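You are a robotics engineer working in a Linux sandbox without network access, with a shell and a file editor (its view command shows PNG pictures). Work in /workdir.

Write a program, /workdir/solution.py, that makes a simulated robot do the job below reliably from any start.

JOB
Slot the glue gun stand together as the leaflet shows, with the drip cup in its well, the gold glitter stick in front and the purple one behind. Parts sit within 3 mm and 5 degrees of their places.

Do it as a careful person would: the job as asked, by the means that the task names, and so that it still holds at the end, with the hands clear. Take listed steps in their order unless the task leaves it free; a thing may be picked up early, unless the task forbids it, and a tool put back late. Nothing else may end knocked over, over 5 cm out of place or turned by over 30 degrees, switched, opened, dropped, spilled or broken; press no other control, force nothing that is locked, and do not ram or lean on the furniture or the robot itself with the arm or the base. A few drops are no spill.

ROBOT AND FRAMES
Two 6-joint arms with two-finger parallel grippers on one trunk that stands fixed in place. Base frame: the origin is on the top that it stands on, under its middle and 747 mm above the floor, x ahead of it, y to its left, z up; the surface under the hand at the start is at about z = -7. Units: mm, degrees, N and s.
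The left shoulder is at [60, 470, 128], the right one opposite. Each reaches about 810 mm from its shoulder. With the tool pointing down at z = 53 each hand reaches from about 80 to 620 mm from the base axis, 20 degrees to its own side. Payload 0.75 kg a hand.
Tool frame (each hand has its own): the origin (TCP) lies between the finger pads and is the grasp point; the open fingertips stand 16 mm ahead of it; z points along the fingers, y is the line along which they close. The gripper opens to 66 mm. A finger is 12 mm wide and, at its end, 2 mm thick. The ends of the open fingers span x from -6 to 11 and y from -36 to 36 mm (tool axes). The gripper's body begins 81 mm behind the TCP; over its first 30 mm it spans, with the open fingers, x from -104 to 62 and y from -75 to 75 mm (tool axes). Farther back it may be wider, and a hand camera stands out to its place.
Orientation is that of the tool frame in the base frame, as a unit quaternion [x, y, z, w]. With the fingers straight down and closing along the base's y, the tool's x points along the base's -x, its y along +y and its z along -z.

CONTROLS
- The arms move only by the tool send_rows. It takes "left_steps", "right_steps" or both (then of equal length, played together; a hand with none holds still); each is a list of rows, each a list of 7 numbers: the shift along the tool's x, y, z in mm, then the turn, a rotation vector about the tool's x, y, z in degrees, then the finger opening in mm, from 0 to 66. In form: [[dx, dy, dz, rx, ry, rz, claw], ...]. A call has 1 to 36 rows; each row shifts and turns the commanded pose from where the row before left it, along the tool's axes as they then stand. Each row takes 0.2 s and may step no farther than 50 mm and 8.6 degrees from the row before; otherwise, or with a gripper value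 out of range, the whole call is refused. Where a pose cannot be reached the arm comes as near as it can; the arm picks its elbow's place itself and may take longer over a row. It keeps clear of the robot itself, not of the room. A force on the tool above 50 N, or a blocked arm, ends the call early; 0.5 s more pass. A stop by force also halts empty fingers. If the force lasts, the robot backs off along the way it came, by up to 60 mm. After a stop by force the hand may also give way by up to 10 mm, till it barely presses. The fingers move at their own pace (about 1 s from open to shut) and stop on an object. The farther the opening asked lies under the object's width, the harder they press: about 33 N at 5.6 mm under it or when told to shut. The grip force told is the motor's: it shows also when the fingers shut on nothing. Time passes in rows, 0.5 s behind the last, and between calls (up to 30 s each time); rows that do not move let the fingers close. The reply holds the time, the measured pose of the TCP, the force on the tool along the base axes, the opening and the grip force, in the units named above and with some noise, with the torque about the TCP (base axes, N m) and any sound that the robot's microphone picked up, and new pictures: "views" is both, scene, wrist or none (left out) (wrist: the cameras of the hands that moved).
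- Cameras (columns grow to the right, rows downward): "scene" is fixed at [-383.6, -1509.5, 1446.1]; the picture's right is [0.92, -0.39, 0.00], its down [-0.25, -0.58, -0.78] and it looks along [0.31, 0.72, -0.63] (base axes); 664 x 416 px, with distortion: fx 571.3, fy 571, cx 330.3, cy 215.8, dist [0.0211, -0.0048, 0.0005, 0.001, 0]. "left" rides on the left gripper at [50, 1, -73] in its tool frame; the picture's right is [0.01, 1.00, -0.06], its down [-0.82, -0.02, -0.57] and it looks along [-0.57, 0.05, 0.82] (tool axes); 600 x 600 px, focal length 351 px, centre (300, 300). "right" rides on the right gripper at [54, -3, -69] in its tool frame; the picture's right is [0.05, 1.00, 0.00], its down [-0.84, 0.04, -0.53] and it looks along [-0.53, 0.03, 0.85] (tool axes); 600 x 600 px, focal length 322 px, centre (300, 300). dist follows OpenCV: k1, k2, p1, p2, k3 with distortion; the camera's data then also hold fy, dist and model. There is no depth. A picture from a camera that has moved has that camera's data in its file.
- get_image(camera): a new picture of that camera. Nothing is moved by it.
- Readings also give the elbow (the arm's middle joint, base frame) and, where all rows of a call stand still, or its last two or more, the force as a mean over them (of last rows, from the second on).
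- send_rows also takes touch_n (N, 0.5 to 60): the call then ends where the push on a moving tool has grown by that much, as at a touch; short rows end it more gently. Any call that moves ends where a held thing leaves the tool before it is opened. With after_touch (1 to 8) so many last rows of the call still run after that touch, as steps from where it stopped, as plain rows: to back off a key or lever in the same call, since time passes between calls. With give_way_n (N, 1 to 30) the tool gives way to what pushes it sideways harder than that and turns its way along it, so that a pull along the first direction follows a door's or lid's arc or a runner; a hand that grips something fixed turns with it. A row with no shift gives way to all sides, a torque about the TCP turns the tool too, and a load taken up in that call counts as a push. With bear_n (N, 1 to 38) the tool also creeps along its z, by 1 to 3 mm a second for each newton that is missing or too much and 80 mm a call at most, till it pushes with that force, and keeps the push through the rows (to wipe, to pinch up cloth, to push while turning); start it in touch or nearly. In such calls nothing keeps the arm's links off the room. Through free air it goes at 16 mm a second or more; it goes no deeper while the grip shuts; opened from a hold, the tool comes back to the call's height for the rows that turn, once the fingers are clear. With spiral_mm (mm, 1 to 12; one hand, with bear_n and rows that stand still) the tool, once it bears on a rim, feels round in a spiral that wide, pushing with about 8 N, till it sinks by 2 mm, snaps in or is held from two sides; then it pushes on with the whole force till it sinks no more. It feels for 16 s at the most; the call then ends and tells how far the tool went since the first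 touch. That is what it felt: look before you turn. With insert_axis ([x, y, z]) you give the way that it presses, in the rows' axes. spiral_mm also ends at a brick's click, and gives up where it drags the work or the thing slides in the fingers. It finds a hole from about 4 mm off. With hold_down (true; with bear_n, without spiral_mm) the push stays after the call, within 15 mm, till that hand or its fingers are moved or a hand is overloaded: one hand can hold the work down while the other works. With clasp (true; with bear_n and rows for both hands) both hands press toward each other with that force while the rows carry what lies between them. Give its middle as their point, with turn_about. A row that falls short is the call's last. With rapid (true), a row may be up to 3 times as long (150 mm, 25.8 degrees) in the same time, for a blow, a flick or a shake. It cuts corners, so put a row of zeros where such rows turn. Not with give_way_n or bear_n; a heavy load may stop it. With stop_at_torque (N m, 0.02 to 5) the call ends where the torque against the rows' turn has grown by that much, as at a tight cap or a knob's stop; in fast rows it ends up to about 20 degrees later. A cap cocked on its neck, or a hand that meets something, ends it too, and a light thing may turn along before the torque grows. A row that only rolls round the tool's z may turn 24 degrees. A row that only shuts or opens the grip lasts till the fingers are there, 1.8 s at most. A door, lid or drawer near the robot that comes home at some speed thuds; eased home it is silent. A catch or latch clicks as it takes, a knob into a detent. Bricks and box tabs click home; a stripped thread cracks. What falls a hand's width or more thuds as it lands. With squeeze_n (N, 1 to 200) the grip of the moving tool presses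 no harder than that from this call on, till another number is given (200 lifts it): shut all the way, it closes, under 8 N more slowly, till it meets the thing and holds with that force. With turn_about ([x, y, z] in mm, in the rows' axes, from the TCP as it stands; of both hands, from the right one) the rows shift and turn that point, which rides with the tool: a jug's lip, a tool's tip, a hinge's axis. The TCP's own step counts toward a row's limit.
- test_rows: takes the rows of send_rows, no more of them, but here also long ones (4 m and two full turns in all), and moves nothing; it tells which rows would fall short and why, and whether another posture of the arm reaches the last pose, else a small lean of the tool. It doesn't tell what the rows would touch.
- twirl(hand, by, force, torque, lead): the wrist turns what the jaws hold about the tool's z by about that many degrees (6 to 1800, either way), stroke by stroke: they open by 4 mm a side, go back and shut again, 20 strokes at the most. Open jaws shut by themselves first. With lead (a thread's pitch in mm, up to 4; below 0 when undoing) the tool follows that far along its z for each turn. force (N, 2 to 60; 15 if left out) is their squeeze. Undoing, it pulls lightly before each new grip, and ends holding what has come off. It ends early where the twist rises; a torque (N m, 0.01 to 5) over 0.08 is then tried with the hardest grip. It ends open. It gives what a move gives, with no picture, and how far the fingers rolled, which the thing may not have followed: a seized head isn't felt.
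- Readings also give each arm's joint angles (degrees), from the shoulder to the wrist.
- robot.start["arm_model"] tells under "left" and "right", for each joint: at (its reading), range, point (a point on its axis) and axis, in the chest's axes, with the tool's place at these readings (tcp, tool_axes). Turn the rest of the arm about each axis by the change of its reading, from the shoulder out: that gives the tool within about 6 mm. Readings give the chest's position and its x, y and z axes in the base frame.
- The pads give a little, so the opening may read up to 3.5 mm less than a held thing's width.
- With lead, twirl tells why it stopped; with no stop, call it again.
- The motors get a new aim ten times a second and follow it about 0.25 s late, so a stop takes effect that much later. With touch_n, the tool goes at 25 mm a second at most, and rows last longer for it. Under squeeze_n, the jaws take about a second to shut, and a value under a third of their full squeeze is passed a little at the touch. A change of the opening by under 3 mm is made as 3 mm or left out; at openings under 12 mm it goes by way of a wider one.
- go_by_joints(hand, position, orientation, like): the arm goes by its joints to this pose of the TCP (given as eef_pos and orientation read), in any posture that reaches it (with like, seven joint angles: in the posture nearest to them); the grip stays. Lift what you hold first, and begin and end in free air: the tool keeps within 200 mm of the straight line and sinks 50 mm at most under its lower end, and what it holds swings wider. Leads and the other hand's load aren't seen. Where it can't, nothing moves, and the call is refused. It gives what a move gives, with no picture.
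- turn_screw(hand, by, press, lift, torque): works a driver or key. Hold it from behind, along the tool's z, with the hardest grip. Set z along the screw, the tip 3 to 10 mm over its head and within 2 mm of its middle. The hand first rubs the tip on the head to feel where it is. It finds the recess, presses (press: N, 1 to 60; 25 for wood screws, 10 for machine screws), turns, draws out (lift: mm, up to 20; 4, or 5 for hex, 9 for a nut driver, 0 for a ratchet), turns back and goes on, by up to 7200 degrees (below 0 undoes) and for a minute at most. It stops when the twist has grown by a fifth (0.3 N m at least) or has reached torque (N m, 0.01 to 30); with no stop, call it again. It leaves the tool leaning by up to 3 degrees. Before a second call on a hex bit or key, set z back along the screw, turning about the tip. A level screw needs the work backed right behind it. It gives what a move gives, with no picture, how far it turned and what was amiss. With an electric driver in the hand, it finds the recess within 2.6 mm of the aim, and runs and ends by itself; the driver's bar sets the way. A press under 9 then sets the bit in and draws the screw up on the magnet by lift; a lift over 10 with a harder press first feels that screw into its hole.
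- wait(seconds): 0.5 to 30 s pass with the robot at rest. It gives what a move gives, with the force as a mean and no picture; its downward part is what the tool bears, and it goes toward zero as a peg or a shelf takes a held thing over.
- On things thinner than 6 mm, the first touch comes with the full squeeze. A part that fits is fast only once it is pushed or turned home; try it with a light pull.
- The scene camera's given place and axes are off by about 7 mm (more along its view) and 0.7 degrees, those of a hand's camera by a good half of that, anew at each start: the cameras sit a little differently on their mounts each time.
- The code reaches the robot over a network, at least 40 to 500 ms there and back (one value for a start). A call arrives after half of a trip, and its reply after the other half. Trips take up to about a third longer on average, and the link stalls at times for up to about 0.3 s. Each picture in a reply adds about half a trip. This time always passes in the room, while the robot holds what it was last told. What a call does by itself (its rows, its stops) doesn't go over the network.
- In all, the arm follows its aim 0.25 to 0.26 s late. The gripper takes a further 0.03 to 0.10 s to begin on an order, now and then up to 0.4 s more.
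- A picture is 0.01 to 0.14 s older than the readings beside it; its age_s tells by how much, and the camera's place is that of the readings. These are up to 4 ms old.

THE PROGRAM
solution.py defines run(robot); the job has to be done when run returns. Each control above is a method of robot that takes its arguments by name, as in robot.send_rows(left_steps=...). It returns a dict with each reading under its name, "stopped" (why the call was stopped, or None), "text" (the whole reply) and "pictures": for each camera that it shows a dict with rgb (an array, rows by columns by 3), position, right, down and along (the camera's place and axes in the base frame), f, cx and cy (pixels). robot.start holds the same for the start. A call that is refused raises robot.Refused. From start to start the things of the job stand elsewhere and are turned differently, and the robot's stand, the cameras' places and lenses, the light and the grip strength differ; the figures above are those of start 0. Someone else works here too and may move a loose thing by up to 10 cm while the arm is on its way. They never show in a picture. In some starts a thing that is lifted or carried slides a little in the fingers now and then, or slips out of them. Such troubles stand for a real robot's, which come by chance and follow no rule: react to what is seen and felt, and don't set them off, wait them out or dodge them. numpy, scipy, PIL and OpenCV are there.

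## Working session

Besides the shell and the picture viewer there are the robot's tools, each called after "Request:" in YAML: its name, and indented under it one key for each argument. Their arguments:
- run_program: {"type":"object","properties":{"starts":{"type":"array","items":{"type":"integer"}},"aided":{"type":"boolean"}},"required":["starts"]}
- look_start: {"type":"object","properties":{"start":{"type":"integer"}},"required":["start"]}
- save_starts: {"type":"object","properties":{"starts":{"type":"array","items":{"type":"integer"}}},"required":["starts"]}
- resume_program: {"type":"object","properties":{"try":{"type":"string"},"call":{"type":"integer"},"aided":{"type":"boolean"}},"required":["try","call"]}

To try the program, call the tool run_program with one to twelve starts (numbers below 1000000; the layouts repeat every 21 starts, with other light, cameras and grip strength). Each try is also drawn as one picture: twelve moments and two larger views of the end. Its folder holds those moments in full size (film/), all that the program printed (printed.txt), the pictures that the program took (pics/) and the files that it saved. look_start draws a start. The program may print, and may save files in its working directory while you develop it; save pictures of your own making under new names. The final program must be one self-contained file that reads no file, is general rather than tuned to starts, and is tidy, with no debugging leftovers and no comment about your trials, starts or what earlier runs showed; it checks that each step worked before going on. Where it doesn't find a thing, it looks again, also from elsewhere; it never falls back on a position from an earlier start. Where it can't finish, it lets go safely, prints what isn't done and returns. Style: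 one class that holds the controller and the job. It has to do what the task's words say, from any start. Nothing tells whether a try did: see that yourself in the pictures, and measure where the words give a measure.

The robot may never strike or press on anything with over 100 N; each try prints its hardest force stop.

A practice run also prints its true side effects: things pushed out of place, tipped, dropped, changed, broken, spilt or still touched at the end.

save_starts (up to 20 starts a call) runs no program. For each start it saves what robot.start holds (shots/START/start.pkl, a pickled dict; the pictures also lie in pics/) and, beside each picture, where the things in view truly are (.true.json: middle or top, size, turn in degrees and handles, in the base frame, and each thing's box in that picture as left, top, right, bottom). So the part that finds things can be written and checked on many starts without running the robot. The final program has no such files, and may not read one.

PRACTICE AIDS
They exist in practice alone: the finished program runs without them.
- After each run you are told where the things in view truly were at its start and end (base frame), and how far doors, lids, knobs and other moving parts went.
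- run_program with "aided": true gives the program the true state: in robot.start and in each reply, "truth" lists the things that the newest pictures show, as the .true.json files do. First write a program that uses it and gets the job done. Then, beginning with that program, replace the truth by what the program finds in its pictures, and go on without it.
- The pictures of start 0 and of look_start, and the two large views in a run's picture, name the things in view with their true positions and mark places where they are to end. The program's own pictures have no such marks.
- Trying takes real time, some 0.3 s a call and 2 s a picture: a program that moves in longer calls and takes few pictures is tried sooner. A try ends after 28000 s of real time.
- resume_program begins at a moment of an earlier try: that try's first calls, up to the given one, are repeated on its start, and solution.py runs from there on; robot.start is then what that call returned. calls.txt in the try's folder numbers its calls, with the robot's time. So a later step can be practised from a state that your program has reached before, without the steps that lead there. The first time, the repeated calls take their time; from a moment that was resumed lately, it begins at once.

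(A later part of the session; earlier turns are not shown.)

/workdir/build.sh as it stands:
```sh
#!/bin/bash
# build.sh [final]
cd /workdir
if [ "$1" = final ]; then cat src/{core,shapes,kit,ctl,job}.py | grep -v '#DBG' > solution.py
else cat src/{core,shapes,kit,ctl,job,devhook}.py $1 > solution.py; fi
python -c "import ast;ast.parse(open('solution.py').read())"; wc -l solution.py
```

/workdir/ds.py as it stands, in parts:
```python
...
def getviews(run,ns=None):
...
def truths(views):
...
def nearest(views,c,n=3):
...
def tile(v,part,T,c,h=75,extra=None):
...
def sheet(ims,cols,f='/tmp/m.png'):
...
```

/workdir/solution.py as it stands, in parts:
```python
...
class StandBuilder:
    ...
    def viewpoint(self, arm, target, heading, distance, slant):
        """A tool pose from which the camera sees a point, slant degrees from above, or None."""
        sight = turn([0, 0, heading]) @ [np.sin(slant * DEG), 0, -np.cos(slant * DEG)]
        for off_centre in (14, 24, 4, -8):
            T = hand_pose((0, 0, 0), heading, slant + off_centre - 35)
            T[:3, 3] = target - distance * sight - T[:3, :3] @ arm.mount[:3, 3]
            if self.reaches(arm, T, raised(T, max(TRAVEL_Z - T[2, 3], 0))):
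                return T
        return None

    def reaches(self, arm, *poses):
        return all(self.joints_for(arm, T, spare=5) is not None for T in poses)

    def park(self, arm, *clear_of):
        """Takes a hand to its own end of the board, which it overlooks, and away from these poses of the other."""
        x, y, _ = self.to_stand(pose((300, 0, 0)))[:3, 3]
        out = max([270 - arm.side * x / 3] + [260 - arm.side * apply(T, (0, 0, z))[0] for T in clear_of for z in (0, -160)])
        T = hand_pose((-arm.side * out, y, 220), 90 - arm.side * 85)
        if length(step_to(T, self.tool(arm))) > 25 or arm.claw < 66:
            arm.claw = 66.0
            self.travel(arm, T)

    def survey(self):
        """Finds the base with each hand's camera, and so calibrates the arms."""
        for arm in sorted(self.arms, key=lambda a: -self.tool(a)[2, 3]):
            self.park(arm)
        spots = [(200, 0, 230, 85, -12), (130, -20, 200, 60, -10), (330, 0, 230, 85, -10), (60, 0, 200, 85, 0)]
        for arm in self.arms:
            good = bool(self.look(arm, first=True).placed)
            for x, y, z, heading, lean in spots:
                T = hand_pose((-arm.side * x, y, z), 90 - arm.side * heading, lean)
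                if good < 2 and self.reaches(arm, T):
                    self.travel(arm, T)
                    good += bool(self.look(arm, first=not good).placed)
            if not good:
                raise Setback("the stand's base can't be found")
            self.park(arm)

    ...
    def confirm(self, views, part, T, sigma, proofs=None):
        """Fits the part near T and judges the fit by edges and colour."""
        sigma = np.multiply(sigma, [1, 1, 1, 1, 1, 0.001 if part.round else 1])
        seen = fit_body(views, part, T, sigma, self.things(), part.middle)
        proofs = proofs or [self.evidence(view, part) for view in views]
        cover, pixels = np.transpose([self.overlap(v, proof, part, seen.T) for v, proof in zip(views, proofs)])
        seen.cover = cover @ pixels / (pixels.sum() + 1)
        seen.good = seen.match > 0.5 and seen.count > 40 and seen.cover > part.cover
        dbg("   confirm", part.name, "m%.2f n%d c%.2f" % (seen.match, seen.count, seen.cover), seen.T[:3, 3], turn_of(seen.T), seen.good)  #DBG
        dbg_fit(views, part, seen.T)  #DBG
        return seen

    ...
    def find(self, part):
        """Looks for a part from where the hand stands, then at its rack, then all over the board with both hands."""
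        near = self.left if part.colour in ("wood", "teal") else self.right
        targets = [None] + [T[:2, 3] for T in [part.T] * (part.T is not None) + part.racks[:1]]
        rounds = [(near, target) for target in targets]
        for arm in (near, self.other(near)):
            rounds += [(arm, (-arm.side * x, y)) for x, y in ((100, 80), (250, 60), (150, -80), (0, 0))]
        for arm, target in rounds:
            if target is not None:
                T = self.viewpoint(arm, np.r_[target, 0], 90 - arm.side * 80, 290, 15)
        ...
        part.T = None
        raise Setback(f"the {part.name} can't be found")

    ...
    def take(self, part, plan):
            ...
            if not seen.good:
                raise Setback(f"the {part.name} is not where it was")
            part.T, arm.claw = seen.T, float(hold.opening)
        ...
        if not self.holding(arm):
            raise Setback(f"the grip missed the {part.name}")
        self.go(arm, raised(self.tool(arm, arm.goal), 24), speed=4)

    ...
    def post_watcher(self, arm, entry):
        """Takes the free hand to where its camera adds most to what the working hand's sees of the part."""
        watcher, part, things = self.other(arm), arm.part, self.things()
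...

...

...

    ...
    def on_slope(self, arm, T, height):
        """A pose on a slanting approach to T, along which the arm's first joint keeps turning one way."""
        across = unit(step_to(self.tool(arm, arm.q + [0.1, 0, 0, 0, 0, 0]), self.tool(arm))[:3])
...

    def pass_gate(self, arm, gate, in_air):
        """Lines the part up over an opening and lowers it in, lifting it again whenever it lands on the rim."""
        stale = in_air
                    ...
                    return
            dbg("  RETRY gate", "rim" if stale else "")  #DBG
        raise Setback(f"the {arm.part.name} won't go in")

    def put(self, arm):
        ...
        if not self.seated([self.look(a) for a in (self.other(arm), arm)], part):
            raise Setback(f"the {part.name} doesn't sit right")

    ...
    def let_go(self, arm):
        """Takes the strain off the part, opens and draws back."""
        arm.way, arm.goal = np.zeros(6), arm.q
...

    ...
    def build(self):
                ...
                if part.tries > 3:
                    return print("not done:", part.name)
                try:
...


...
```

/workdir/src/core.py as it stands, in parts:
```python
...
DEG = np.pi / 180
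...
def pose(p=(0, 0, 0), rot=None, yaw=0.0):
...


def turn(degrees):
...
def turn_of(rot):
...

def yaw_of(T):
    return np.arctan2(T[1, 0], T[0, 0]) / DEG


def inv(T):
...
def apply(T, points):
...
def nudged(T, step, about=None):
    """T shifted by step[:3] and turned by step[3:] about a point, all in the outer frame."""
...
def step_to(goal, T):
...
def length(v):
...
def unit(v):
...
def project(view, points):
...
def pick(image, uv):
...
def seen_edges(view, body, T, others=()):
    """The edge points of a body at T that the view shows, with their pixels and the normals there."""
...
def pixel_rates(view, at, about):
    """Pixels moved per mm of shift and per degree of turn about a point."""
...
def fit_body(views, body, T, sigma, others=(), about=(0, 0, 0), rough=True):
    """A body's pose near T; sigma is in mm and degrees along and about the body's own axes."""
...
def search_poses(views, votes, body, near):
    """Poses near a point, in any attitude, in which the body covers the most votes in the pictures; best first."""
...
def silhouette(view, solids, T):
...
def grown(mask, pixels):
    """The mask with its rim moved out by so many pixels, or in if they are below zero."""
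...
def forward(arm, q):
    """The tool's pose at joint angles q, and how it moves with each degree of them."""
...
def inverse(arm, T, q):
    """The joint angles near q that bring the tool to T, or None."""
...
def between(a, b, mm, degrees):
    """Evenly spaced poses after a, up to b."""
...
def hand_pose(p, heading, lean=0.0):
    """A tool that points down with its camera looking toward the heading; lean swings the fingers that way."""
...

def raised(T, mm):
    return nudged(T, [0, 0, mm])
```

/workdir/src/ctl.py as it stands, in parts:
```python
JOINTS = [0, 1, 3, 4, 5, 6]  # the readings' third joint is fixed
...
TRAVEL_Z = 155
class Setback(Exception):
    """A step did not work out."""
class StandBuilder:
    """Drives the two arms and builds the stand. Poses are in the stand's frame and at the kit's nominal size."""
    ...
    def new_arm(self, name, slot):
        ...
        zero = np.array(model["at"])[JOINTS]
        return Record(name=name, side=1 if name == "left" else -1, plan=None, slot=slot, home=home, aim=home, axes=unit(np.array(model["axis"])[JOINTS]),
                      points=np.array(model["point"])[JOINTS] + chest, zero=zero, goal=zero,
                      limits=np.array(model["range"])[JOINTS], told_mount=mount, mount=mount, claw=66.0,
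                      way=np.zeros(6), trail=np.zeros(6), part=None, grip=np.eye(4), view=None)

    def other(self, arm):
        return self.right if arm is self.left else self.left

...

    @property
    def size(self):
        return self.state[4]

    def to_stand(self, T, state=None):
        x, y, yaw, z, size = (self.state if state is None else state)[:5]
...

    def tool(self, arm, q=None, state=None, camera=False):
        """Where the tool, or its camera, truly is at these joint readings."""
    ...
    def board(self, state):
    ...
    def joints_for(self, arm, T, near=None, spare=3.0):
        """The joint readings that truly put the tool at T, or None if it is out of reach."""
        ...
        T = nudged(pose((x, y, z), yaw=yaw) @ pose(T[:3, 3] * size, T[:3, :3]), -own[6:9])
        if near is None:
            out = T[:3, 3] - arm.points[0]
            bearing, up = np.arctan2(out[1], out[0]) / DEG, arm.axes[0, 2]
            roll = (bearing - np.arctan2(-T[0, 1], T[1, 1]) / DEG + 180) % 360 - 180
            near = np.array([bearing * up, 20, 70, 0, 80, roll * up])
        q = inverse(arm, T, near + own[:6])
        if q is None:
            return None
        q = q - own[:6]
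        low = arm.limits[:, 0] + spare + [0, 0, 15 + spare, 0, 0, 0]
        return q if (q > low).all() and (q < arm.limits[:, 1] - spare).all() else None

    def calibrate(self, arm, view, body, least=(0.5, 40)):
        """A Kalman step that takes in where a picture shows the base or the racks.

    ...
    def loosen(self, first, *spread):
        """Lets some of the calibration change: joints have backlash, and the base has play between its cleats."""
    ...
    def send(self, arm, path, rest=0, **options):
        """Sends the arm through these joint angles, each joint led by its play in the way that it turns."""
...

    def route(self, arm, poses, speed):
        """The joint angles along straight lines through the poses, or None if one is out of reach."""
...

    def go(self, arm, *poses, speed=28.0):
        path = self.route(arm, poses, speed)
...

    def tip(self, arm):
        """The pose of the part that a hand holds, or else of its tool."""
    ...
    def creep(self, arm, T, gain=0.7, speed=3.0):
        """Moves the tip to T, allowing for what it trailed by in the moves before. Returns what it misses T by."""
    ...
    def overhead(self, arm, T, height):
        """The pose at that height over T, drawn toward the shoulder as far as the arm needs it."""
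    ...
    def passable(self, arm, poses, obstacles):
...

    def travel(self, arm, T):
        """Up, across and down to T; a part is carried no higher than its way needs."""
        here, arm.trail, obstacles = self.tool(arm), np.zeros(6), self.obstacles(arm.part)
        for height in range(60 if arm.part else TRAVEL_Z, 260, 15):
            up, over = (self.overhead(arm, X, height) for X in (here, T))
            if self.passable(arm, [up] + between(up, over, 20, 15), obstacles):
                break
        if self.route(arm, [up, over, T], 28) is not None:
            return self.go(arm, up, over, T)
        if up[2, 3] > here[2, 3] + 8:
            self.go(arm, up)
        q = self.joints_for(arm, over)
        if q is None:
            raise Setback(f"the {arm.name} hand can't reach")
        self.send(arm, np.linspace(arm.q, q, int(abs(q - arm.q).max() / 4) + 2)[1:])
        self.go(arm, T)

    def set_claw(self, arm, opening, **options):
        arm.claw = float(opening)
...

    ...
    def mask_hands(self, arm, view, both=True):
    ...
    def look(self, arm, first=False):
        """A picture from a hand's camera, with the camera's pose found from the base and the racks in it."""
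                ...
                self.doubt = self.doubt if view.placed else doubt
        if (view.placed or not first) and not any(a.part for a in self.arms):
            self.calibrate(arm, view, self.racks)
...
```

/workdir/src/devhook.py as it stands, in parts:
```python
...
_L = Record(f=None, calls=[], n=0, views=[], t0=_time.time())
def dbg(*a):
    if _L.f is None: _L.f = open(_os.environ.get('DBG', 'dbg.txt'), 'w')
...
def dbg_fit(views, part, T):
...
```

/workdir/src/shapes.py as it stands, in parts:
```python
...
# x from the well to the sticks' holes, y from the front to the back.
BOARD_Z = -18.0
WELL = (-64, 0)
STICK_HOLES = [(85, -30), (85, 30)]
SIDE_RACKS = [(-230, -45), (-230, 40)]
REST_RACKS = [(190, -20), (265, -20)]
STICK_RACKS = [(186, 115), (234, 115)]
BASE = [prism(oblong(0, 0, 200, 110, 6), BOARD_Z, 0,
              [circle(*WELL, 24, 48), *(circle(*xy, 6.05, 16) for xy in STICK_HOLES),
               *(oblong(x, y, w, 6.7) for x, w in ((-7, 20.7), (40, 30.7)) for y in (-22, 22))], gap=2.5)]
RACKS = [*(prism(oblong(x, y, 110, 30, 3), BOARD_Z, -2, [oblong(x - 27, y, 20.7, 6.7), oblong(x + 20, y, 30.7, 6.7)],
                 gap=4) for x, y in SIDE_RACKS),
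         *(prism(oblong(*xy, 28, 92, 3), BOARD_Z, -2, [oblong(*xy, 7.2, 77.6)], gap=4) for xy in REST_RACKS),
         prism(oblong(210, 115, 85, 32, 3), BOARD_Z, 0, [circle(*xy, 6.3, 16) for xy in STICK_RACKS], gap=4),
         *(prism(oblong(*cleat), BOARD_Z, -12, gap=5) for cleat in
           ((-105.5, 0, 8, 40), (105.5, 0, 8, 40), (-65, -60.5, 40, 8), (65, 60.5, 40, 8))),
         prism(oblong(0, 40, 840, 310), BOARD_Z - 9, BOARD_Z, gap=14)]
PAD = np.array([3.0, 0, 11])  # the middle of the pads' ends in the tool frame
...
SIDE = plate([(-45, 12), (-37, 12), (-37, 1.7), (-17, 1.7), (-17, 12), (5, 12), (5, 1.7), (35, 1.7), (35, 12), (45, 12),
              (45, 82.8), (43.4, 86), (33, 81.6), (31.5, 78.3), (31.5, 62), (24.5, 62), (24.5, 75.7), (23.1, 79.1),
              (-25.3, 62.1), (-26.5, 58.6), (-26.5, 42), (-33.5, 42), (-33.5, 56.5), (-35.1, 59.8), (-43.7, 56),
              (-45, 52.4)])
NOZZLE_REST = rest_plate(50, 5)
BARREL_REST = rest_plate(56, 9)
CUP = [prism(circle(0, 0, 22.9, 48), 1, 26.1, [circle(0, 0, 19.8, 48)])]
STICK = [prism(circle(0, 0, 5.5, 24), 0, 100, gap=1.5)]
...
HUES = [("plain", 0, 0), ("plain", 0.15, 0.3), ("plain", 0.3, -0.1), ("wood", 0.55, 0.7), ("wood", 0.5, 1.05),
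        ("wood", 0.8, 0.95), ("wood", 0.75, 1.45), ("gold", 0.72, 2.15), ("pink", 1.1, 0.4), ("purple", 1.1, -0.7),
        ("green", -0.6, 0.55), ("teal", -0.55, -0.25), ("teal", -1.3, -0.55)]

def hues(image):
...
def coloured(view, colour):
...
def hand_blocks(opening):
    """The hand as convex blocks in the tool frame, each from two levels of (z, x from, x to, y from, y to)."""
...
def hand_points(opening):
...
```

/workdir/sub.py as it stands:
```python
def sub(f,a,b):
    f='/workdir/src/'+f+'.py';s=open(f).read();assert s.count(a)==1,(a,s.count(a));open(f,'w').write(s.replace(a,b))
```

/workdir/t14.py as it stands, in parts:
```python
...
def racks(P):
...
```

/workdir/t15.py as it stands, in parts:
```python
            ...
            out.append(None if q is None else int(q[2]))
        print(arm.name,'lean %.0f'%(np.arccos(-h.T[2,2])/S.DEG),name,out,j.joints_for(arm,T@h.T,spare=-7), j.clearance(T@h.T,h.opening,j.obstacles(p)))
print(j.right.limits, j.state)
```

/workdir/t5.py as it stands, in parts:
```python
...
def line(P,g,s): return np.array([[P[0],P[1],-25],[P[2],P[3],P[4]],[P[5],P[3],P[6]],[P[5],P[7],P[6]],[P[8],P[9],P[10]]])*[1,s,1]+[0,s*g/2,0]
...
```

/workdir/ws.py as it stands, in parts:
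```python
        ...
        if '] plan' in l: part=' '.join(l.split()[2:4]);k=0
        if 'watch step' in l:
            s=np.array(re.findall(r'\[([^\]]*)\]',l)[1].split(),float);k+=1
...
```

```bash
cd /workdir && cat > src/kit.py <<'E'


def grips(point, width, opening, leans, closing=(0, 1, 0), cost=0.0, headings=(0, 180)):
    """Tool poses, in a part's frame, that put the pads' ends on either side of a point, leaning about that line."""
    x = np.cross(closing, (0, 0, 1) if closing[1] else (0, 1, 0))
    frame = pose(point, np.transpose([x, closing, np.cross(x, closing)]))
    return [Record(T=frame @ hand_pose((0, 0, 0), heading, lean) @ pose(-PAD), point=point, width=width,
                   opening=opening, cost=cost) for heading in headings for lean in leans]


def kit():
    """The loose parts in the leaflet's order.

    seat: where it belongs; gates: the heights over the seat at which it has to find an opening; slots: where else it
    fits; holds: grips to seat it with; catches: grips to pick it up with however it lies; alike: turns that leave it
    the same; cover: how much of it shows its colour at the least.
    """
    def part(name, solids, colour, seat, **more):
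        middle = solids[0].box.mean(0)[np.argsort(solids[0].axes)]
        return Record(**{**dict(name=name, solids=solids, colour=colour, seat=seat, middle=middle, squeeze=200,
                                cover=0.6, round=False, alike=[np.eye(4)], slots=[], T=None, done=False, tries=0),
                         **more})

    def by_faces(*points):
        return [hold for x, z in points for hold in grips((x, 0, z), 6, 22, all_round, cost=1)]

    def by_edges(closing, *places):
        return [hold for x, z, width in places
                for hold in grips((x, 0, z), width, min(width + 14, 66), all_round, closing, 1.5)]

    def rest(height):
        return dict(gates=[33, 14], slots=[pose((*xy, -14), yaw=90) for xy in REST_RACKS],
                    alike=[np.eye(4), pose(yaw=180)], holds=grips((0, 0, height - 25), 6, 20, from_above),
                    catches=by_faces((25, height - 10), (27, 24), (0, 11))
                    + by_edges((0, 0, 1), (30, height / 2, height), (0, height / 2 - 8, height - 16)))

    from_above, all_round = (0, 10, 20, 30, 40, -12), range(-165, 181, 15)
    side_seats = [pose((20, y, -12)) for y in (22, -22)]
    side = dict(gates=[12], holds=grips((1, 0, 46), 6, 24, from_above),
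                catches=by_faces((-32, 30), (32, 42), (20, 14), (5, 60))
                + by_edges((0, 0, 1), (-7, 41, 58)) + by_edges((1, 0, 0), (20, 3, 30), (-27, 3, 20)))
    sides = [pose((*xy, -14)) for xy in SIDE_RACKS]
    spins = [pose(yaw=yaw) for yaw in range(0, 360, 30)]
    cup = dict(gates=[13], round=True, alike=spins, squeeze=14, cover=0.35,
               holds=grips((0, 0, 24), 45, 62, from_above, headings=[0]),
               catches=[hold for z in (7, 14, 21) for hold in grips((0, 0, z), 45, 62, all_round, headings=[0])])
    stick_seats, sticks = ([pose((*xy, -13)) for xy in holes] for holes in (STICK_HOLES, STICK_RACKS))
    stick = dict(gates=[13], round=True, cover=0.35,
                 alike=spins + [pose((0, 0, 100), turn([0, 180, 0])) @ spin for spin in spins],
                 holds=grips((0, 0, 74), 11, 30, from_above + (50, -30, -45), headings=[0]),
                 catches=[hold for z in (50, 70, 88) for hold in grips((0, 0, z), 11, 24, all_round, headings=[0])])
    return [part("back side", SIDE, "wood", side_seats[0], slots=sides[::-1] + side_seats[1:], **side),
            part("front side", SIDE, "wood", side_seats[1], slots=sides + side_seats[:1], **side),
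            part("nozzle rest", NOZZLE_REST, "pink", pose((-10, 0, 16), yaw=90), **rest(50)),
            part("barrel rest", BARREL_REST, "green", pose((48, 0, 36), yaw=90), **rest(56)),
            part("drip cup", CUP, "teal", pose((*WELL, -13)), **cup),
            part("gold stick", STICK, "gold", stick_seats[0], slots=sticks + stick_seats[1:], **stick),
            part("purple stick", STICK, "purple", stick_seats[1], slots=sticks[::-1] + stick_seats[:1], **stick)]
E
python - <<'E'
from sub import sub
sub('shapes','''        ("wood", 0.8, 0.95), ("wood", 0.75, 1.45), ("gold", 0.72, 2.15), ("pink", 1.1, 0.4), ("purple", 1.1, -0.7),
        ("green", -0.6, 0.55), ("teal", -0.55, -0.25), ("teal", -1.3, -0.55)]''','''        ("wood", 0.8, 0.95), ("wood", 0.8, 1.5), ("gold", 0.72, 2.15), ("gold", 0.35, 1.55), ("pink", 1.1, 0.4),
        ("purple", 1.1, -0.7), ("purple", 0.55, -0.5), ("green", -0.6, 0.55), ("teal", -0.45, -0.22),
        ("teal", -1.3, -0.55)]''')
sub('shapes','''BOARD_Z = -18.0
''','''BOARD_Z = -18.0
TABLE_Z = -27.0
''')
sub('shapes','BOARD_Z - 9, BOARD_Z, gap=14)]','TABLE_Z, BOARD_Z, gap=14)]\nLEAFLET = np.array([[x, 222 + 0.3 * z, z] for x in range(-290, 291, 12) for z in range(-20, 240, 12)])')
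sub('core','''def raised(T, mm):
    return nudged(T, [0, 0, mm])''','''def raised(T, mm):
    return nudged(T, [0, 0, mm])


def lifted(T, mm):
    """A tool pose moved as straight up as it can go without moving across what lies between its fingers."""
    return nudged(T, unit([0, 0, 1] - T[2, 1] * T[:3, 1]) * mm)


def drawn_back(T, mm):
    return T @ pose((0, 0, -mm))''')
sub('core','''def yaw_of(T):
    return np.arctan2(T[1, 0], T[0, 0]) / DEG
''','''def tilt_of(T):
    return np.arccos(np.clip(T[2, 2], -1, 1)) / DEG
''')
sub('devhook','def dbg(*a):','def yaw_of(T): return np.arctan2(T[1, 0], T[0, 0]) / DEG\ndef dbg(*a):')
sub('ctl','''        return Record(name=name, side=1 if name == "left" else -1, plan=None, slot=slot, home=home, aim=home, axes=unit(np.array(model["axis"])[JOINTS]),
                      points=np.array(model["point"])[JOINTS] + chest, zero=zero, goal=zero,
                      limits=np.array(model["range"])[JOINTS], told_mount=mount, mount=mount, claw=66.0,
                      way=np.zeros(6), trail=np.zeros(6), part=None, grip=np.eye(4), view=None)
''','''        points = np.array(model["point"])[JOINTS] + chest
        return Record(name=name, side=1 if name == "left" else -1, slot=slot, home=home, zero=zero, points=points,
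                      axes=unit(np.array(model["axis"])[JOINTS]), limits=np.array(model["range"])[JOINTS],
                      wrist=apply(inv(home), points[4]), span=length(points[[1, 4]] - points[2]).sum(),
                      told_mount=mount, mount=mount, view=None, aim=home, goal=zero, way=np.zeros(6),
                      trail=np.zeros(6), claw=66.0, part=None, plan=None, grip=np.eye(4))
''')
sub('ctl','''        if near is None:
            out = T[:3, 3] - arm.points[0]
            bearing, up = np.arctan2(out[1], out[0]) / DEG, arm.axes[0, 2]
            roll = (bearing - np.arctan2(-T[0, 1], T[1, 1]) / DEG + 180) % 360 - 180
            near = np.array([bearing * up, 20, 70, 0, 80, roll * up])
        q = inverse(arm, T, near + own[:6])
        if q is None:
            return None
        q = q - own[:6]
''','''        out = apply(T, arm.wrist) - arm.points[1]
        if length(out) > arm.span:
            return None
        if near is None:
            near = np.array([np.arctan2(out[1], out[0]) / DEG * arm.axes[0, 2], 10, 80, 0, 70, 0])
            seed, rates = forward(arm, near)
            near[5] = step_to(T, seed)[3:] @ rates[3:, 5]
        q = inverse(arm, T, near + own[:6])
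        if q is None or q[4] < 12 + spare:
            return None
        q = q - own[:6]
''')
s=open('src/ctl.py').read()
a=s.index('    def route(self');b=s.index('    def go(self')
s=s[:a]+'''    def route(self, arm, poses, speed=28.0, start=None):
        """The joint angles along straight lines through the poses, or None if one is out of reach."""
        path = [arm.goal if start is None else start]
        for goal in poses:
            for T in between(self.tool(arm, path[-1]), goal, speed, 7):
                path.append(self.joints_for(arm, T, path[-1], spare=-2 if len(path) < 4 else 0))
                if path[-1] is None:
                    return None
        return path[1:]

'''+s[b:]
a=s.index('    def travel(self');b=s.index('    def set_claw')
s=s[:a]+'''    def travel(self, arm, T):
        """Up, across and down to T; a part is carried no higher than its way needs."""
        arm.trail, obstacles = np.zeros(6), self.obstacles(arm.part)
        for height in range(60 if arm.part else TRAVEL_Z, 300, 15):
            up, over = (self.overhead(arm, X, height) for X in (self.tool(arm, arm.goal), T))
            rise, q = self.route(arm, [up]), self.joints_for(arm, over, spare=0)
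            if rise is None or q is None:
                continue
            by_joints = list(np.linspace(rise[-1], q, int(abs(q - rise[-1]).max() / 5) + 2)[1:])
            for across in filter(None, (self.route(arm, [over], start=rise[-1]), by_joints)):
                down = self.route(arm, [T], start=across[-1])
                if down and self.passable(arm, [up] + [self.tool(arm, q) for q in across], obstacles):
                    return self.send(arm, rise + across + down)
        raise Setback(f"the {arm.name} hand has no free way")

'''+s[b:]
open('src/ctl.py','w').write(s)
sub('ctl','''    def other(self, arm):''','''    @property
    def holder(self):
        return next((arm for arm in self.arms if arm.part), None)

    def other(self, arm):''')
sub('ctl','and not any(a.part for a in self.arms):','and not self.holder:')
sub('ctl','''    def calibrate(self''','''    def reaches(self, arm, *poses):
        return all(self.joints_for(arm, T, spare=5) is not None for T in poses)

    def calibrate(self''')
E
cat > src/job.py <<'E'

    def viewpoint(self, arm, target, heading, distance, slant, obstacles):
        """A tool pose from which the camera sees a point, slant degrees from above, or None."""
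        heading = 90 - arm.side * heading
        sight = turn([0, 0, heading]) @ [np.sin(slant * DEG), 0, -np.cos(slant * DEG)]
        for off_centre in (14, 24, 4, -8):
            T = hand_pose((0, 0, 0), heading, slant + off_centre - 35)
            T[:3, 3] = target - distance * sight - T[:3, :3] @ arm.mount[:3, 3]
            if self.reaches(arm, T, raised(T, max(TRAVEL_Z - T[2, 3], 0))) and self.clearance(T, 66, obstacles) > 35:
                return T
        return None

    def park(self, arm, *clear_of):
        """Takes a hand to its own end of the board, which it overlooks, and away from these poses of the other."""
        x, y, _ = self.to_stand(pose((300, 0, 0)))[:3, 3]
        out = max([270 - arm.side * x / 3] + [260 - arm.side * drawn_back(T, mm)[0, 3]
                                              for T in clear_of for mm in (0, 160)])
        T = hand_pose((-arm.side * out, y, 220), 90 - arm.side * 85)
        if length(step_to(T, self.tool(arm))) > 25 or arm.claw < 66:
            self.travel(arm, T)
            self.set_claw(arm, 66)

    def survey(self):
        """Finds the base with each hand's camera, and so calibrates the arms. Returns the views that show it."""
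        for arm in sorted(self.arms, key=lambda a: -self.tool(a)[2, 3]):
            self.park(arm)
        spots = [(200, 0, 230, 85, -12), (130, -20, 200, 60, -10), (330, 0, 230, 85, -10), (60, 0, 200, 85, 0)]
        views = []
        for arm in self.arms:
            good = [view for view in [self.look(arm, first=True)] if view.placed]
            for x, y, z, heading, lean in spots:
                T = hand_pose((-arm.side * x, y, z), 90 - arm.side * heading, lean)
                if len(good) < 2 and self.reaches(arm, T):
                    self.travel(arm, T)
                    good += [view for view in [self.look(arm, first=not good)] if view.placed]
            if not good:
                raise Setback("the stand's base can't be found")
            self.park(arm)
            views += good
        return views

    def views_of(self, target):
        """Up to three close views of a point, from different sides."""
        near = self.left if target[0] < self.to_stand(pose((300, 0, 0)))[0, 3] else self.right
        views, obstacles = [], self.obstacles(None)
        for arm, heading, distance, slant in ((self.other(near), 70, 290, 35), (near, 20, 260, 35), (near, 85, 240, 10),
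                                              (near, 115, 270, 35), (near, 60, 290, 42), (near, 30, 340, 50)):
            T = self.viewpoint(arm, target, heading, distance, slant, obstacles)
            if T is not None and len(views) < 3:
                self.park(self.other(arm), T)
                self.travel(arm, T)
                views.append(self.look(arm))
        return views

    # ------------------------------------------------------------ finding the parts

    def evidence(self, view, part):
        """The pixels that show the part's colour, those where it would show if it were there, and a vote for each."""
        own, bare = coloured(view, part.colour), view.free.copy()
        for thing in self.things()[2:]:
            if thing is not part:
                hidden = grown(silhouette(view, thing.solids, thing.T), 2)
                bare &= ~hidden if thing.colour == part.colour else ~hidden | own
        base = silhouette(view, BASE, np.eye(4))
        fixed = grown(base | silhouette(view, RACKS[:-1], self.racks.T), 3)
        likely = own & bare
        if part.colour == "wood":  # the sides differ from the base and the racks only by being paler
            image = cv2.GaussianBlur(view.image, (0, 0), 1)
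            paleness = np.log(image.sum(2) + 0.01) / 2 - hues(image) @ [1, 0.5]
            usual = np.percentile(paleness[base & likely], 40) if (base & likely).sum() > 1500 else np.inf
            likely, bare = likely & (~fixed | (paleness > usual + 0.25)), bare & ~fixed
        votes = cv2.GaussianBlur(np.select([likely, bare, view.free], [1, -0.8, -0.25], -0.05).astype("f4"), (0, 0), 2)
        return Record(own=own & bare, bare=bare, fixed=fixed, votes=votes)

    @staticmethod
    def overlap(views, proofs, part, T):
        """How well the part at T covers the pixels of its colour around it; fairly, where too few of them tell."""
        met, union = 105, 150
        for view, proof in zip(views, proofs):
            shape = silhouette(view, part.solids, T)
            met += (shape & proof.own).sum()
            union += (grown(shape, 12) & proof.own | shape & proof.bare & ~proof.fixed).sum()
        return met / union

    def confirm(self, views, part, T, sigma, proofs=None):
        """Fits the part near T and judges the fit by edges and colour."""
        sigma, things = np.multiply(sigma, [1, 1, 1, 1, 1, 0.001 if part.round else 1]), self.things()
        seen = fit_body(views, part, T, sigma, things, part.middle)
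        seen.cover = self.overlap(views, proofs or [self.evidence(view, part) for view in views], part, seen.T)
        taken = any(twin is not part and twin.colour == part.colour and length(step_to(twin.T, seen.T)) < 12
                    for twin in things[2:])
        seen.good = seen.match > 0.5 and seen.count > 40 and seen.cover > part.cover and not taken
        dbg("   confirm", part.name, "m%.2f n%d c%.2f" % (seen.match, seen.count, seen.cover), seen.T[:3, 3], turn_of(seen.T), seen.good)  #DBG
        if seen.good: dbg_fit(views, part, seen.T)  #DBG
        return seen

    @staticmethod
    def resting(T, mm, degrees):
        """The doubt in the pose of a part that rests on something, in its own axes: little in height and tilt."""
        up, slack = abs(T[2, :3]), 0.4 if abs(T[2, 2]) > 0.999 else 1.2
        return np.r_[mm + (slack - mm) * up, 1.5 * slack + (degrees - 1.5 * slack) * up]

    @staticmethod
    def patches(views, proofs):
        """Up to three points on or around the board at which the views agree that the part's colour shows."""
        grid = np.stack(np.mgrid[-470:470:5, -230:215:5, -20:90:15], -1)
        seen = [(pick(proof.votes, uv), pick(view.free, uv))
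                for view, proof in zip(views, proofs) for uv in [project(view, grid)]]
        share = sum(np.maximum(votes, 0) for votes, _ in seen) / (sum(free for _, free in seen) + 1)
        score, points = cv2.GaussianBlur(share.astype("f4") ** 3, (0, 0), 3), []
        while len(points) < 3 and score.max() > 0.004:
            points.append(grid[np.unravel_index(score.argmax(), score.shape)])
            score[length((grid - points[-1])[..., :2]) < 70] = 0
        return points

    def spot(self, views, part, around=None):
        """The part's pose, or None: where it was last seen, in a slot, or in any attitude where its colour shows."""
        proofs = [self.evidence(view, part) for view in views]
        for T in [part.T] * (part.T is not None) + [self.racks.T @ slot for slot in part.slots] + [part.seat]:
            if self.overlap(views, proofs, part, T) > 0.25:
                seen = self.confirm(views, part, T, self.resting(T, 2, 2), proofs)
                if seen.good and seen.match > 0.58:
                    return seen.T
        points = self.patches(views, proofs)
        for point in points[:2] if around is None else [p for p in points if length(p - around) < 90]:
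            guesses = search_poses(views, [proof.votes for proof in proofs], part, point)[:8]
            fits = [self.confirm(views, part, T, [3, 3, 3, 5, 5, 5], proofs) for T in guesses]
            for flip in (0, 180) * part.round:
                T = pose(point, turn([flip, 0, 0])) @ pose(-part.middle)
                fits.append(self.confirm(views, part, T, [5, 5, 7, 8, 8, 8], proofs))
            best = max(fits, key=lambda seen: seen.match + seen.cover / 2)
            if part.round and abs(best.T[2, 2]) < 0.9:
                best.T = best.T @ pose(yaw=np.arctan2(best.T[2, 1], best.T[2, 0]) / DEG)
            best = self.confirm(views, part, best.T, [2, 2, 2, 3, 3, 3], proofs)
            if best.good and best.match > 0.55:
                return best.T
        return None

    def take_stock(self, views):
        for part in self.parts:
            T = None if part.done else self.spot(views, part)
            part.T = part.T if T is None else T

    def find(self, part, views):
        """Looks closely where the part's colour shows and where it was last seen, then all over the board."""
        places = [apply(part.T, part.middle) * [1, 1, 0]] if part.T is not None else []
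        places += [np.array([x, y, 0]) for x in (0, -170, 170, -340, 340) for y in (-50, 110)]
        visited = []
        for _ in range(16):
            patches = self.patches(views, [self.evidence(view, part) for view in views])[:1] if views else []
            targets = [p for p in patches + places if all(length((p - old)[:2]) > 35 for old in visited)]
            if not targets:
                break
            visited.append(targets[0])
            dbg("find", part.name, targets[0])  #DBG
            views = self.views_of(targets[0])
            T = self.spot(views, part, targets[0]) if views else None
            if T is not None:
                part.T = T
                return views
        part.T = None
        raise Setback(f"the {part.name} can't be found")

    # ------------------------------------------------------------ planning the grips

    def obstacles(self, part):
        """Points on the edges of everything but this part."""
        return np.vstack([LEAFLET] + [apply(thing.T, solid.at) for thing in self.things() if thing is not part
                                      for solid in thing.solids])

    def floor(self, points):
        """The height of the base, the racks, the board or the table under each point."""
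        level = np.full(len(points), TABLE_Z)
        for body in (self.base, self.racks):
            x, y, _ = apply(inv(body.T), points).T
            for (x0, y0, _), (x1, y1, top) in (solid.box for solid in body.solids):
                level[(x > x0 - 2) & (x < x1 + 2) & (y > y0 - 2) & (y < y1 + 2) & (level < top)] = top
        return level

    def hand(self, T, opening):
        return apply(T, hand_points(opening) / self.size)

    def gap(self, T, opening, points):
        """How far the hand at T stays from these points, up to 40 mm."""
        points, gap = apply(inv(T), points) * self.size, 40
        points = points[(abs(points - [-18, 0, -112]) < [135, 116, 168]).all(1)]
        for planes in (block.equations for block in hand_blocks(opening)):
            gap = (planes[:, :3] @ points.T + planes[:, 3:]).max(0).min(initial=gap)
        return gap

    def clearance(self, T, opening, obstacles):
        hand = self.hand(T, opening)
        return min(self.gap(T, opening, obstacles), (hand[:, 2] - self.floor(hand)).min())

    def strain(self, arm, T, *on_the_way):
        """How near its ends the arm is at T; infinite if that, or a pose on the way there, is out of reach."""
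        q = self.joints_for(arm, T, spare=6)
        if q is None or not self.reaches(arm, *on_the_way):
            return np.inf
        return np.maximum([55 - q[2], abs(q[3]) - 70, 35 - q[4], abs(q[5]) - 60], 0) @ [1 / 8, 1 / 20, 1 / 5, 1 / 30]

    def options(self, part, where, holds):
        """The ways in which the hands can grip the part when it is at that pose, each with its ease; best first."""
        obstacles = np.vstack([self.obstacles(part), apply(where, part.solids[0].at)])
        obstacles = obstacles[length(obstacles - where[:3, 3]) < 300]
        graze = 5 if abs(where[2, 2]) < 0.8 else 0  # a part that lies is taken with the fingertips on what is under it
        options = []
        for hold in holds:
            best = {}
            for alike in part.alike:
                T = lifted(where @ alike @ hold.T, graze)
                lean = 180 - tilt_of(T)
                gap = self.clearance(T, hold.opening, obstacles) if lean < 62 else 0
                for arm in self.arms if gap > 1 else ():
                    ease = min(gap, 3) + min(gap, 7) / 2 - lean / 15 - hold.cost - self.strain(arm, T, lifted(T, 70))
                    if ease > (best[arm.name].ease if arm.name in best else -np.inf):
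                        best[arm.name] = Record(arm=arm, hold=hold, alike=alike, ease=ease, seat=None)
            options += best.values()
        return sorted(options, key=lambda option: -option.ease)

    def meeting(self, part, giver, hold):
        """How, and where in the air, the other hand can take the part from a hand's grip; or None."""
        taker, busy = self.other(giver.arm), self.hand(giver.hold.T, giver.hold.opening)
        middle = np.r_[self.to_stand(pose((290, 0, 0)))[:2, 3], 175]
        plans = []
        for alike in part.alike:
            held, T = giver.hold.T, alike @ hold.T
            if held[:3, 2] @ T[:3, 2] > 0.3 or self.gap(T, hold.opening, part.solids[0].at) < 2:
                continue
            gap = min(self.gap(T, hold.opening, busy), self.gap(held, giver.hold.opening, self.hand(T, hold.opening)))
            across = unit(held[:3, 2] - T[:3, 2]) * giver.arm.side
            down = unit(held[:3, 2] + T[:3, 2] + 0.02 * held[:3, 0])
            for swing in range(-180, 180, 30) if gap > 6 else ():
                rot = turn([swing, 0, 0]) @ Rotation.align_vectors([[1, 0, 0], [0, 0, -1]], [across, down])[0].as_matrix()
                at = pose(middle, rot) @ pose(-part.middle)
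                if min(tilt_of(at @ held), tilt_of(at @ T)) > 85:
                    strain = sum(self.strain(arm, at @ X, drawn_back(at @ X, 70))
                                 for arm, X in ((giver.arm, held), (taker, T)))
                    plans.append(Record(arm=taker, hold=hold, alike=alike, at=at, seat=None, ease=min(gap, 15) - strain))
        return max((plan for plan in plans if plan.ease > -np.inf), key=lambda plan: plan.ease, default=None)

    def relay(self, part, giver, finals, passes):
        """The first of so many passes from hand to hand that end in one of the final grips, or None."""
        if passes == 1:
            for final in finals:
                plan = self.meeting(part, giver, final.hold) if final.arm is not giver.arm else None
                if plan:
                    plan.seat = part.seat @ final.alike
                    return plan
        elif any(final.arm is giver.arm for final in finals):
            for hold in sorted(part.catches, key=lambda hold: hold.cost + hold.T[:3, 2] @ giver.hold.T[:3, 2] / 5):
                plan = self.meeting(part, giver, hold)
                if plan and self.relay(part, plan, finals, 1):
                    return plan
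        return None

    def plan_grip(self, part):
        """The next grip on the part's way to its seat: one that seats it, or else one from which it is passed on."""
        holder, holds = self.holder, part.holds
        if holder:
            holds = holds + [Record(**{**vars(holder.plan.hold), "T": inv(holder.grip)})]
            starts = [Record(arm=holder, hold=holds[-1], alike=np.eye(4), ease=6, seat=None)]
        else:
            starts = self.options(part, part.T, holds)
        finals = self.options(part, part.seat, holds)
        direct = max((Record(**{**vars(start), "seat": part.seat @ final.alike, "ease": start.ease + final.ease})
                      for start in starts for final in finals if start.arm is final.arm and start.hold is final.hold),
                     key=lambda plan: plan.ease, default=None)
        if direct and direct.ease > 3:
            return direct
        if not holder:
            starts += self.options(part, part.T, part.catches)
        best_end = {final.arm.side: final.ease for final in finals[::-1]}
        ways = [(start.ease + best_end.get(start.arm.side * (-1) ** passes, -np.inf) - 2 * passes, start, passes)
                for start in starts for passes in (1, 2)]
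        for ease, start, passes in sorted(ways, key=lambda way: -way[0])[:30]:
            if ease > (direct.ease if direct else -np.inf):
                plan = self.relay(part, start, finals, passes)
                if plan:
                    dbg("  passes", passes, ease, len(starts), len(finals))  #DBG
                    return plan if holder else start
        if not direct:
            raise Setback(f"no grip brings the {part.name} to its place")
        return direct

    # ------------------------------------------------------------ taking a part

    def take(self, part, plan):
        """Grips the part where it rests, or takes it over from the other hand."""
        arm, hold, giver = plan.arm, plan.hold, self.holder
        dbg("plan", part.name, arm.name, "lean %.0f" % (180 - tilt_of((plan.at if giver else part.T) @ plan.alike @ hold.T)), hold.point, "w", hold.width, "over" if giver else "", "final" if plan.seat is not None else "", float(plan.ease))  #DBG
        back = drawn_back if giver else lifted
        if giver:
            self.park(arm)
            self.travel(giver, plan.at @ inv(giver.grip))
            giver.grip = giver.grip @ plan.alike
            part.T = self.tip(giver)
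            self.travel(arm, nudged(back(part.T @ hold.T, 60), [-60 * arm.side, 0, 0]))
            self.go(arm, back(part.T @ hold.T, 60))
        else:
            part.T = part.T @ plan.alike
            self.park(self.other(arm), *(T @ hold.T for T in (part.T, plan.seat) if T is not None))
            self.travel(arm, back(part.T @ hold.T, 60))
        for distances, mm in (((42, 12), 3), ((6, 0), 1.5)):
            sigma = np.full(6, 1.4 * mm) if giver else self.resting(part.T, mm, 1.2 * mm)
            seen = self.confirm([self.look(arm)], part, part.T, sigma)
            dbg("   take step", seen.step)  #DBG
            if not (seen.match > 0.5 if giver else seen.good):
                raise Setback(f"the {part.name} is not where it was")
            part.T, arm.claw = seen.T, float(hold.opening)
            if giver:
                giver.grip = inv(self.tool(giver)) @ seen.T
            for distance in distances:
                self.creep(arm, back(part.T @ hold.T, distance), 1 if distance > 10 else 0.6, 8 if distance > 10 else 3)
        self.set_claw(arm, 0, squeeze_n=part.squeeze)
        dbg("grip", arm.width, step_to(self.tool(arm), part.T @ hold.T), arm.force)  #DBG
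        arm.plan = plan
        if not self.holding(arm):
            for other in part.catches:
                other.cost += other.point == hold.point
            self.let_go(arm, back)
            raise Setback(f"the grip missed the {part.name}")
        arm.part, arm.grip = part, inv(self.tool(arm)) @ part.T
        arm.grip[1, 3] -= apply(arm.grip, hold.point)[1]
        if giver:
            self.let_go(giver, drawn_back)
            self.go(giver, nudged(self.tool(giver), [-60 * giver.side, 0, 0]))
            self.park(giver)
        else:
            self.go(arm, lifted(self.tool(arm, arm.goal), 24), speed=4)

    def holding(self, arm):
        width = arm.plan.hold.width * self.size
        return abs(arm.width + 1 - width) < 2.8 + 0.04 * width

    def let_go(self, arm, back=lifted):
        """Takes the strain off the part, opens and draws back."""
        arm.way, arm.goal = np.zeros(6), arm.q
        self.send(arm, [arm.q])
        self.things()
        arm.part, arm.grip = None, np.eye(4)
        self.set_claw(arm, arm.plan.hold.opening)
        self.go(arm, back(self.tool(arm), 55), speed=8)
        self.set_claw(arm, 66)

    def set_down(self, arm):
        """Lays the part that a hand holds on a free spot of the board."""
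        part, obstacles, spots = arm.part, self.obstacles(arm.part), []
        for x, y, heading in itertools.product(range(-340, 341, 40), (-70, 0, 95, 140), (20, 80)):
            T = hand_pose((x, y, 0), 90 - arm.side * heading)
            if abs((T @ arm.grip)[2, 2]) > 0.7:
                up = (T @ arm.grip)[:3, 2] * np.sign((T @ arm.grip)[2, 2])
                T[:3, :3] = Rotation.align_vectors([[0, 0, 1]], [up])[0].as_matrix() @ T[:3, :3]
            load = apply(T @ arm.grip, part.solids[0].at[::4])
            drop = [0, 0, BOARD_Z - load[:, 2].min()]
            spots.append((nudged(T, drop), load + drop))
        tree = KDTree(obstacles)
        T, _ = max(spots, key=lambda spot: min(tree.query(spot[1])[0].min(), 30) - self.strain(arm, spot[0])
                   + min(self.gap(spot[0], 66, obstacles), 20) - 10 * self.floor(spot[1]).max())
        self.travel(arm, raised(T, 30))
        self.creep(arm, raised(T, 10) @ arm.grip, 1, 6)
        self.creep(arm, raised(T, -1) @ arm.grip, 0)
        self.let_go(arm)

    # ------------------------------------------------------------ putting a part in its seat

    def post_watcher(self, arm, entry):
        """Takes the free hand to where its camera adds most to what the working hand's sees of the part."""
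        watcher, part, things = self.other(arm), arm.part, self.things()
        obstacles = np.vstack([self.obstacles(None)]
                              + [self.hand(raised(entry, z) @ inv(arm.grip), 66) for z in (-30, 10, 50)])

        def certainty(owner, T):
            view = Record(T=T @ owner.mount, f=owner.view.f, centre=owner.view.centre,
                          free=np.pad(np.ones(np.subtract(owner.view.free.shape, 20), bool), 10))
            self.mask_hands(owner, view)
            edges = seen_edges(view, part, raised(entry, 14), things), seen_edges(view, self.base, np.eye(4), things)
            rates = [(pixel_rates(view, e.at, entry[:3, 3]) * e.normal[..., None]).sum(1) for e in edges]
            return np.linalg.inv(sum(np.linalg.inv(r.T @ r + least * np.eye(6)) for r, least in zip(rates, (0.01, 4))))

        own, choices = certainty(arm, raised(entry, 14) @ inv(arm.grip)), []
        for heading, slant in itertools.product((95, 65, 45, 25), (52, 38)):
            for distance in (260, 300, 350, 420):
                T = self.viewpoint(watcher, entry[:3, 3] + [0, 0, 10], heading, distance, slant, obstacles)
                if T is not None:
                    choices.append((np.trace(np.linalg.inv(own + certainty(watcher, T))[:2, :2]), T))
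                    break
        if choices:
            self.travel(watcher, min(choices, key=lambda choice: choice[0])[1])

    def watch(self, arm, doubt, both=True):
        """Measures how the part sits in the hand, and the hand over the base."""
        part, views = arm.part, [self.look(a) for a in [self.other(arm)] * both + [arm]]
        for mm, degrees in ((doubt, doubt), (5, 8), (10, 16)):
            seen = self.confirm(views, part, self.tip(arm), np.repeat([mm, degrees], 3))
            dbg("   watch step", seen.step, "sd", np.sqrt(np.diag(seen.doubt)))  #DBG
            if seen.match > 0.55 and self.holding(arm):
                arm.grip = inv(self.tool(arm)) @ seen.T
                return
        raise Setback(f"the {part.name} can't be made out in the hand")

    def on_slope(self, arm, T, height):
        """A pose on a slanting approach to T, along which the arm's first joint keeps turning one way."""
        across = unit(step_to(self.tool(arm, arm.q + [0.1, 0, 0, 0, 0, 0]), self.tool(arm))[:3])
        return nudged(raised(T, height), across * 0.35 * np.clip(height - 3, 0, 18))

    def pass_gate(self, arm, gate, in_air):
        """Lines the part up over an opening and lowers it in, lifting it again whenever it lands on the rim."""
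        stale = in_air
        for attempt in range(10):
            if in_air:
                self.creep(arm, self.on_slope(arm, gate, 24), 0, 8)
                self.creep(arm, self.on_slope(arm, gate, 14), 0.4 if attempt else 1, 6)
            elif attempt:
                self.creep(arm, raised(gate, 12), 0)
            if stale:
                self.watch(arm, 1.5)
            for height in (8, 3):
                miss = self.creep(arm, self.on_slope(arm, gate, height) if in_air else raised(gate, height),
                                  [0.55, 0.55, 0.4 * in_air, 0, 0, 0.55])
            stale = abs(miss[:2]).max() < 0.9 + 0.1 * attempt
            if stale:
                self.loosen(0, 0.3, 0.3, 0.2)
                short = -self.creep(arm, raised(gate, -7), 0, 2)[2]
                if short < 1.5 or short < 3.8 and -self.creep(arm, raised(gate, -11), 0, 2)[2] < 3.5:
                    return
                self.creep(arm, raised(gate, 8), 0, 5)
            dbg("  RETRY gate", "rim" if stale else "")  #DBG
        raise Setback(f"the {arm.part.name} won't go in")

    def put(self, arm):
        part, seat = arm.part, arm.plan.seat
        entry = raised(seat, part.gates[0])
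        self.park(self.other(arm), entry @ inv(arm.grip))
        self.travel(arm, raised(entry, 32) @ inv(arm.grip))
        self.post_watcher(arm, entry)
        self.watch(arm, 3)
        for height in part.gates:
            self.pass_gate(arm, raised(seat, height), height == part.gates[0])
        for push in (2, 6):
            if self.creep(arm, raised(seat, -push), 0)[2] + push > -1.2:
                break
        dbg("pushed", step_to(self.tip(arm), seat), arm.force)  #DBG
        self.let_go(arm)
        self.loosen(0, 0.4, 0.4, 0.3)
        if not self.seated([self.look(a) for a in (self.other(arm), arm)], part):
            raise Setback(f"the {part.name} doesn't sit right")

    def seated(self, views, part):
        """Checks whether the views show the part in its seat."""
        seen = self.confirm(views, part, part.seat, [1.2, 1.2, 2, 1.5, 1.5, 1.5])
        dbg("RESULT", part.name, seen.step, "m%.2f" % seen.match)  #DBG
        part.done = seen.good and length(seen.step[:3] * [1, 1, 0.7]) < 2.6 and length(seen.step[3:]) < 3.5
        if part.done:
            part.T = seen.T
        return part.done

    # ------------------------------------------------------------ the job

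    def clear_hands(self):
        """Lifts the hands off the work and parks those that hold nothing."""
        for arm in sorted(self.arms, key=lambda a: a.part is not None):
            if arm.part and not self.holding(arm):
                self.things()
                arm.part, arm.grip = None, np.eye(4)
            if self.holder and not arm.part:
                self.go(arm, drawn_back(self.tool(arm), 50), speed=10)
            elif self.tool(arm)[2, 3] < 120:
                self.go(arm, lifted(self.tool(arm), 50), speed=8)
            if not arm.part:
                self.park(arm)

    def place(self, part):
        if not self.holder:
            views = [self.look(arm) for arm in self.arms]
            if part.tries > 1 or part.T is None or abs(part.T[2, 2]) < 0.99:
                views = self.find(part, views)
                if self.seated(views, part):
                    return
            self.take_stock(views)
        for _ in range(5):
            plan = self.plan_grip(part)
            if plan.arm is self.holder:
                plan.arm.plan = plan
            else:
                self.take(part, plan)
            if plan.seat is not None:
                return self.put(plan.arm)
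            self.watch(plan.arm, 3, both=False)
        raise Setback(f"the {part.name} can't be turned upright")

    def attempt(self, step, *arguments):
        """Runs a step and tells whether it worked."""
        try:
            step(*arguments)
            return True
        except (Setback, self.robot.Refused) as setback:
            print(setback)
            dbg("SETBACK", setback)  #DBG
            return False

    def build(self):
        self.take_stock(self.survey())
        for part in self.parts:
            while not part.done:
                part.tries += 1
                if part.tries > 6:
                    return print("not done:", part.name)
                held = self.holder
                worked = self.attempt(self.place, part)
                self.attempt(self.clear_hands)
                if not worked and held and self.holder:
                    self.attempt(self.set_down, self.holder)
                    self.attempt(self.clear_hands)


def run(robot):
    StandBuilder(robot).build()
E
python - <<'E'
from sub import sub
sub('shapes','pairs[:, 1], 5)','pairs[:, 1], 7)')
sub('ctl','''        arm.claw = float(opening)
        self.send(arm, [], rest=3, **options)''','''        if opening != arm.claw:
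            arm.claw = float(opening)
            self.send(arm, [], rest=3, **options)''')
E
./build.sh; cat > t16.py <<'E'
from ds import *
ims=[];res=[]
for s in (0,2,9,10,15,18):
    j,views=getviews('013_start%d'%s);o=''
    for i,c,tilt in sorted(truths(views),key=lambda t:t[0]):
        p=j.parts[i];vs=nearest(views,c);t=time.time();T=j.spot(vs,p,c)
        m=open('/tmp/dbg.txt').read().split('\n')[-2].split()[4]
        o+=' | %s %s'%(p.name[:3],m)+(' None' if T is None else ' e%.0f t%.0f'%(length(apply(T,p.middle)-c),abs(tilt-tilt_of(T))))+' %.0fs'%(time.time()-t)
        ims.append(tile(vs[0],p,T,c,70));res.append((s,i,T))
    print(s,o)
sheet(ims,11);pickle.dump(res,open('/workdir/exp/res.pkl','wb'))
E
python t16.py
```

```text
1405 solution.py
0  | bac m0.79 e2 t0 0s | bac m0.84 e180 t75 1s | noz m0.84 e2 t0 0s | bar m0.81 e257 t180 0s | dri m0.78 e1 t0 2s | gol m0.78 None 0s | pur m0.84 e2 t0 1s
2  | bac m0.73 e2 t1 2s | bac m0.70 e1 t0 2s | noz m0.83 e1 t0 2s | bar m0.82 e1 t0 2s | dri m0.79 e1 t0 0s | gol m0.79 None 0s | pur m0.81 e1 t0 0s
9  | bac m0.80 e2 t0 2s | bac m0.57 e22 t50 1s | noz m0.87 e1 t0 2s | bar m0.87 e2 t0 2s | dri m0.85 e1 t0 0s | gol m0.75 e1 t0 0s | pur m0.85 e1 t180 2s
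10  | bac m0.82 e2 t0 2s | bac m0.82 None 0s | noz m0.83 e1 t0 2s | bar m0.82 e0 t0 2s | dri m0.79 e1 t0 2s | gol m0.07 None 0s | pur m0.77 e1 t180 2s
15  | bac m0.70 None 2s | bac m0.77 e0 t0 2s | noz m0.80 e1 t0 2s | bar m0.67 e115 t72 0s | dri m0.73 e1 t0 1s | gol m0.71 e1 t0 2s | pur m0.46 None 3s
18  | bac m0.73 e2 t0 2s | bac m0.76 e2 t0 2s | noz m0.76 e1 t0 2s | bar m0.67 e171 t0 0s | dri m0.74 e2 t0 2s | gol m0.07 None 0s | pur m0.60 e1 t180 2s
```

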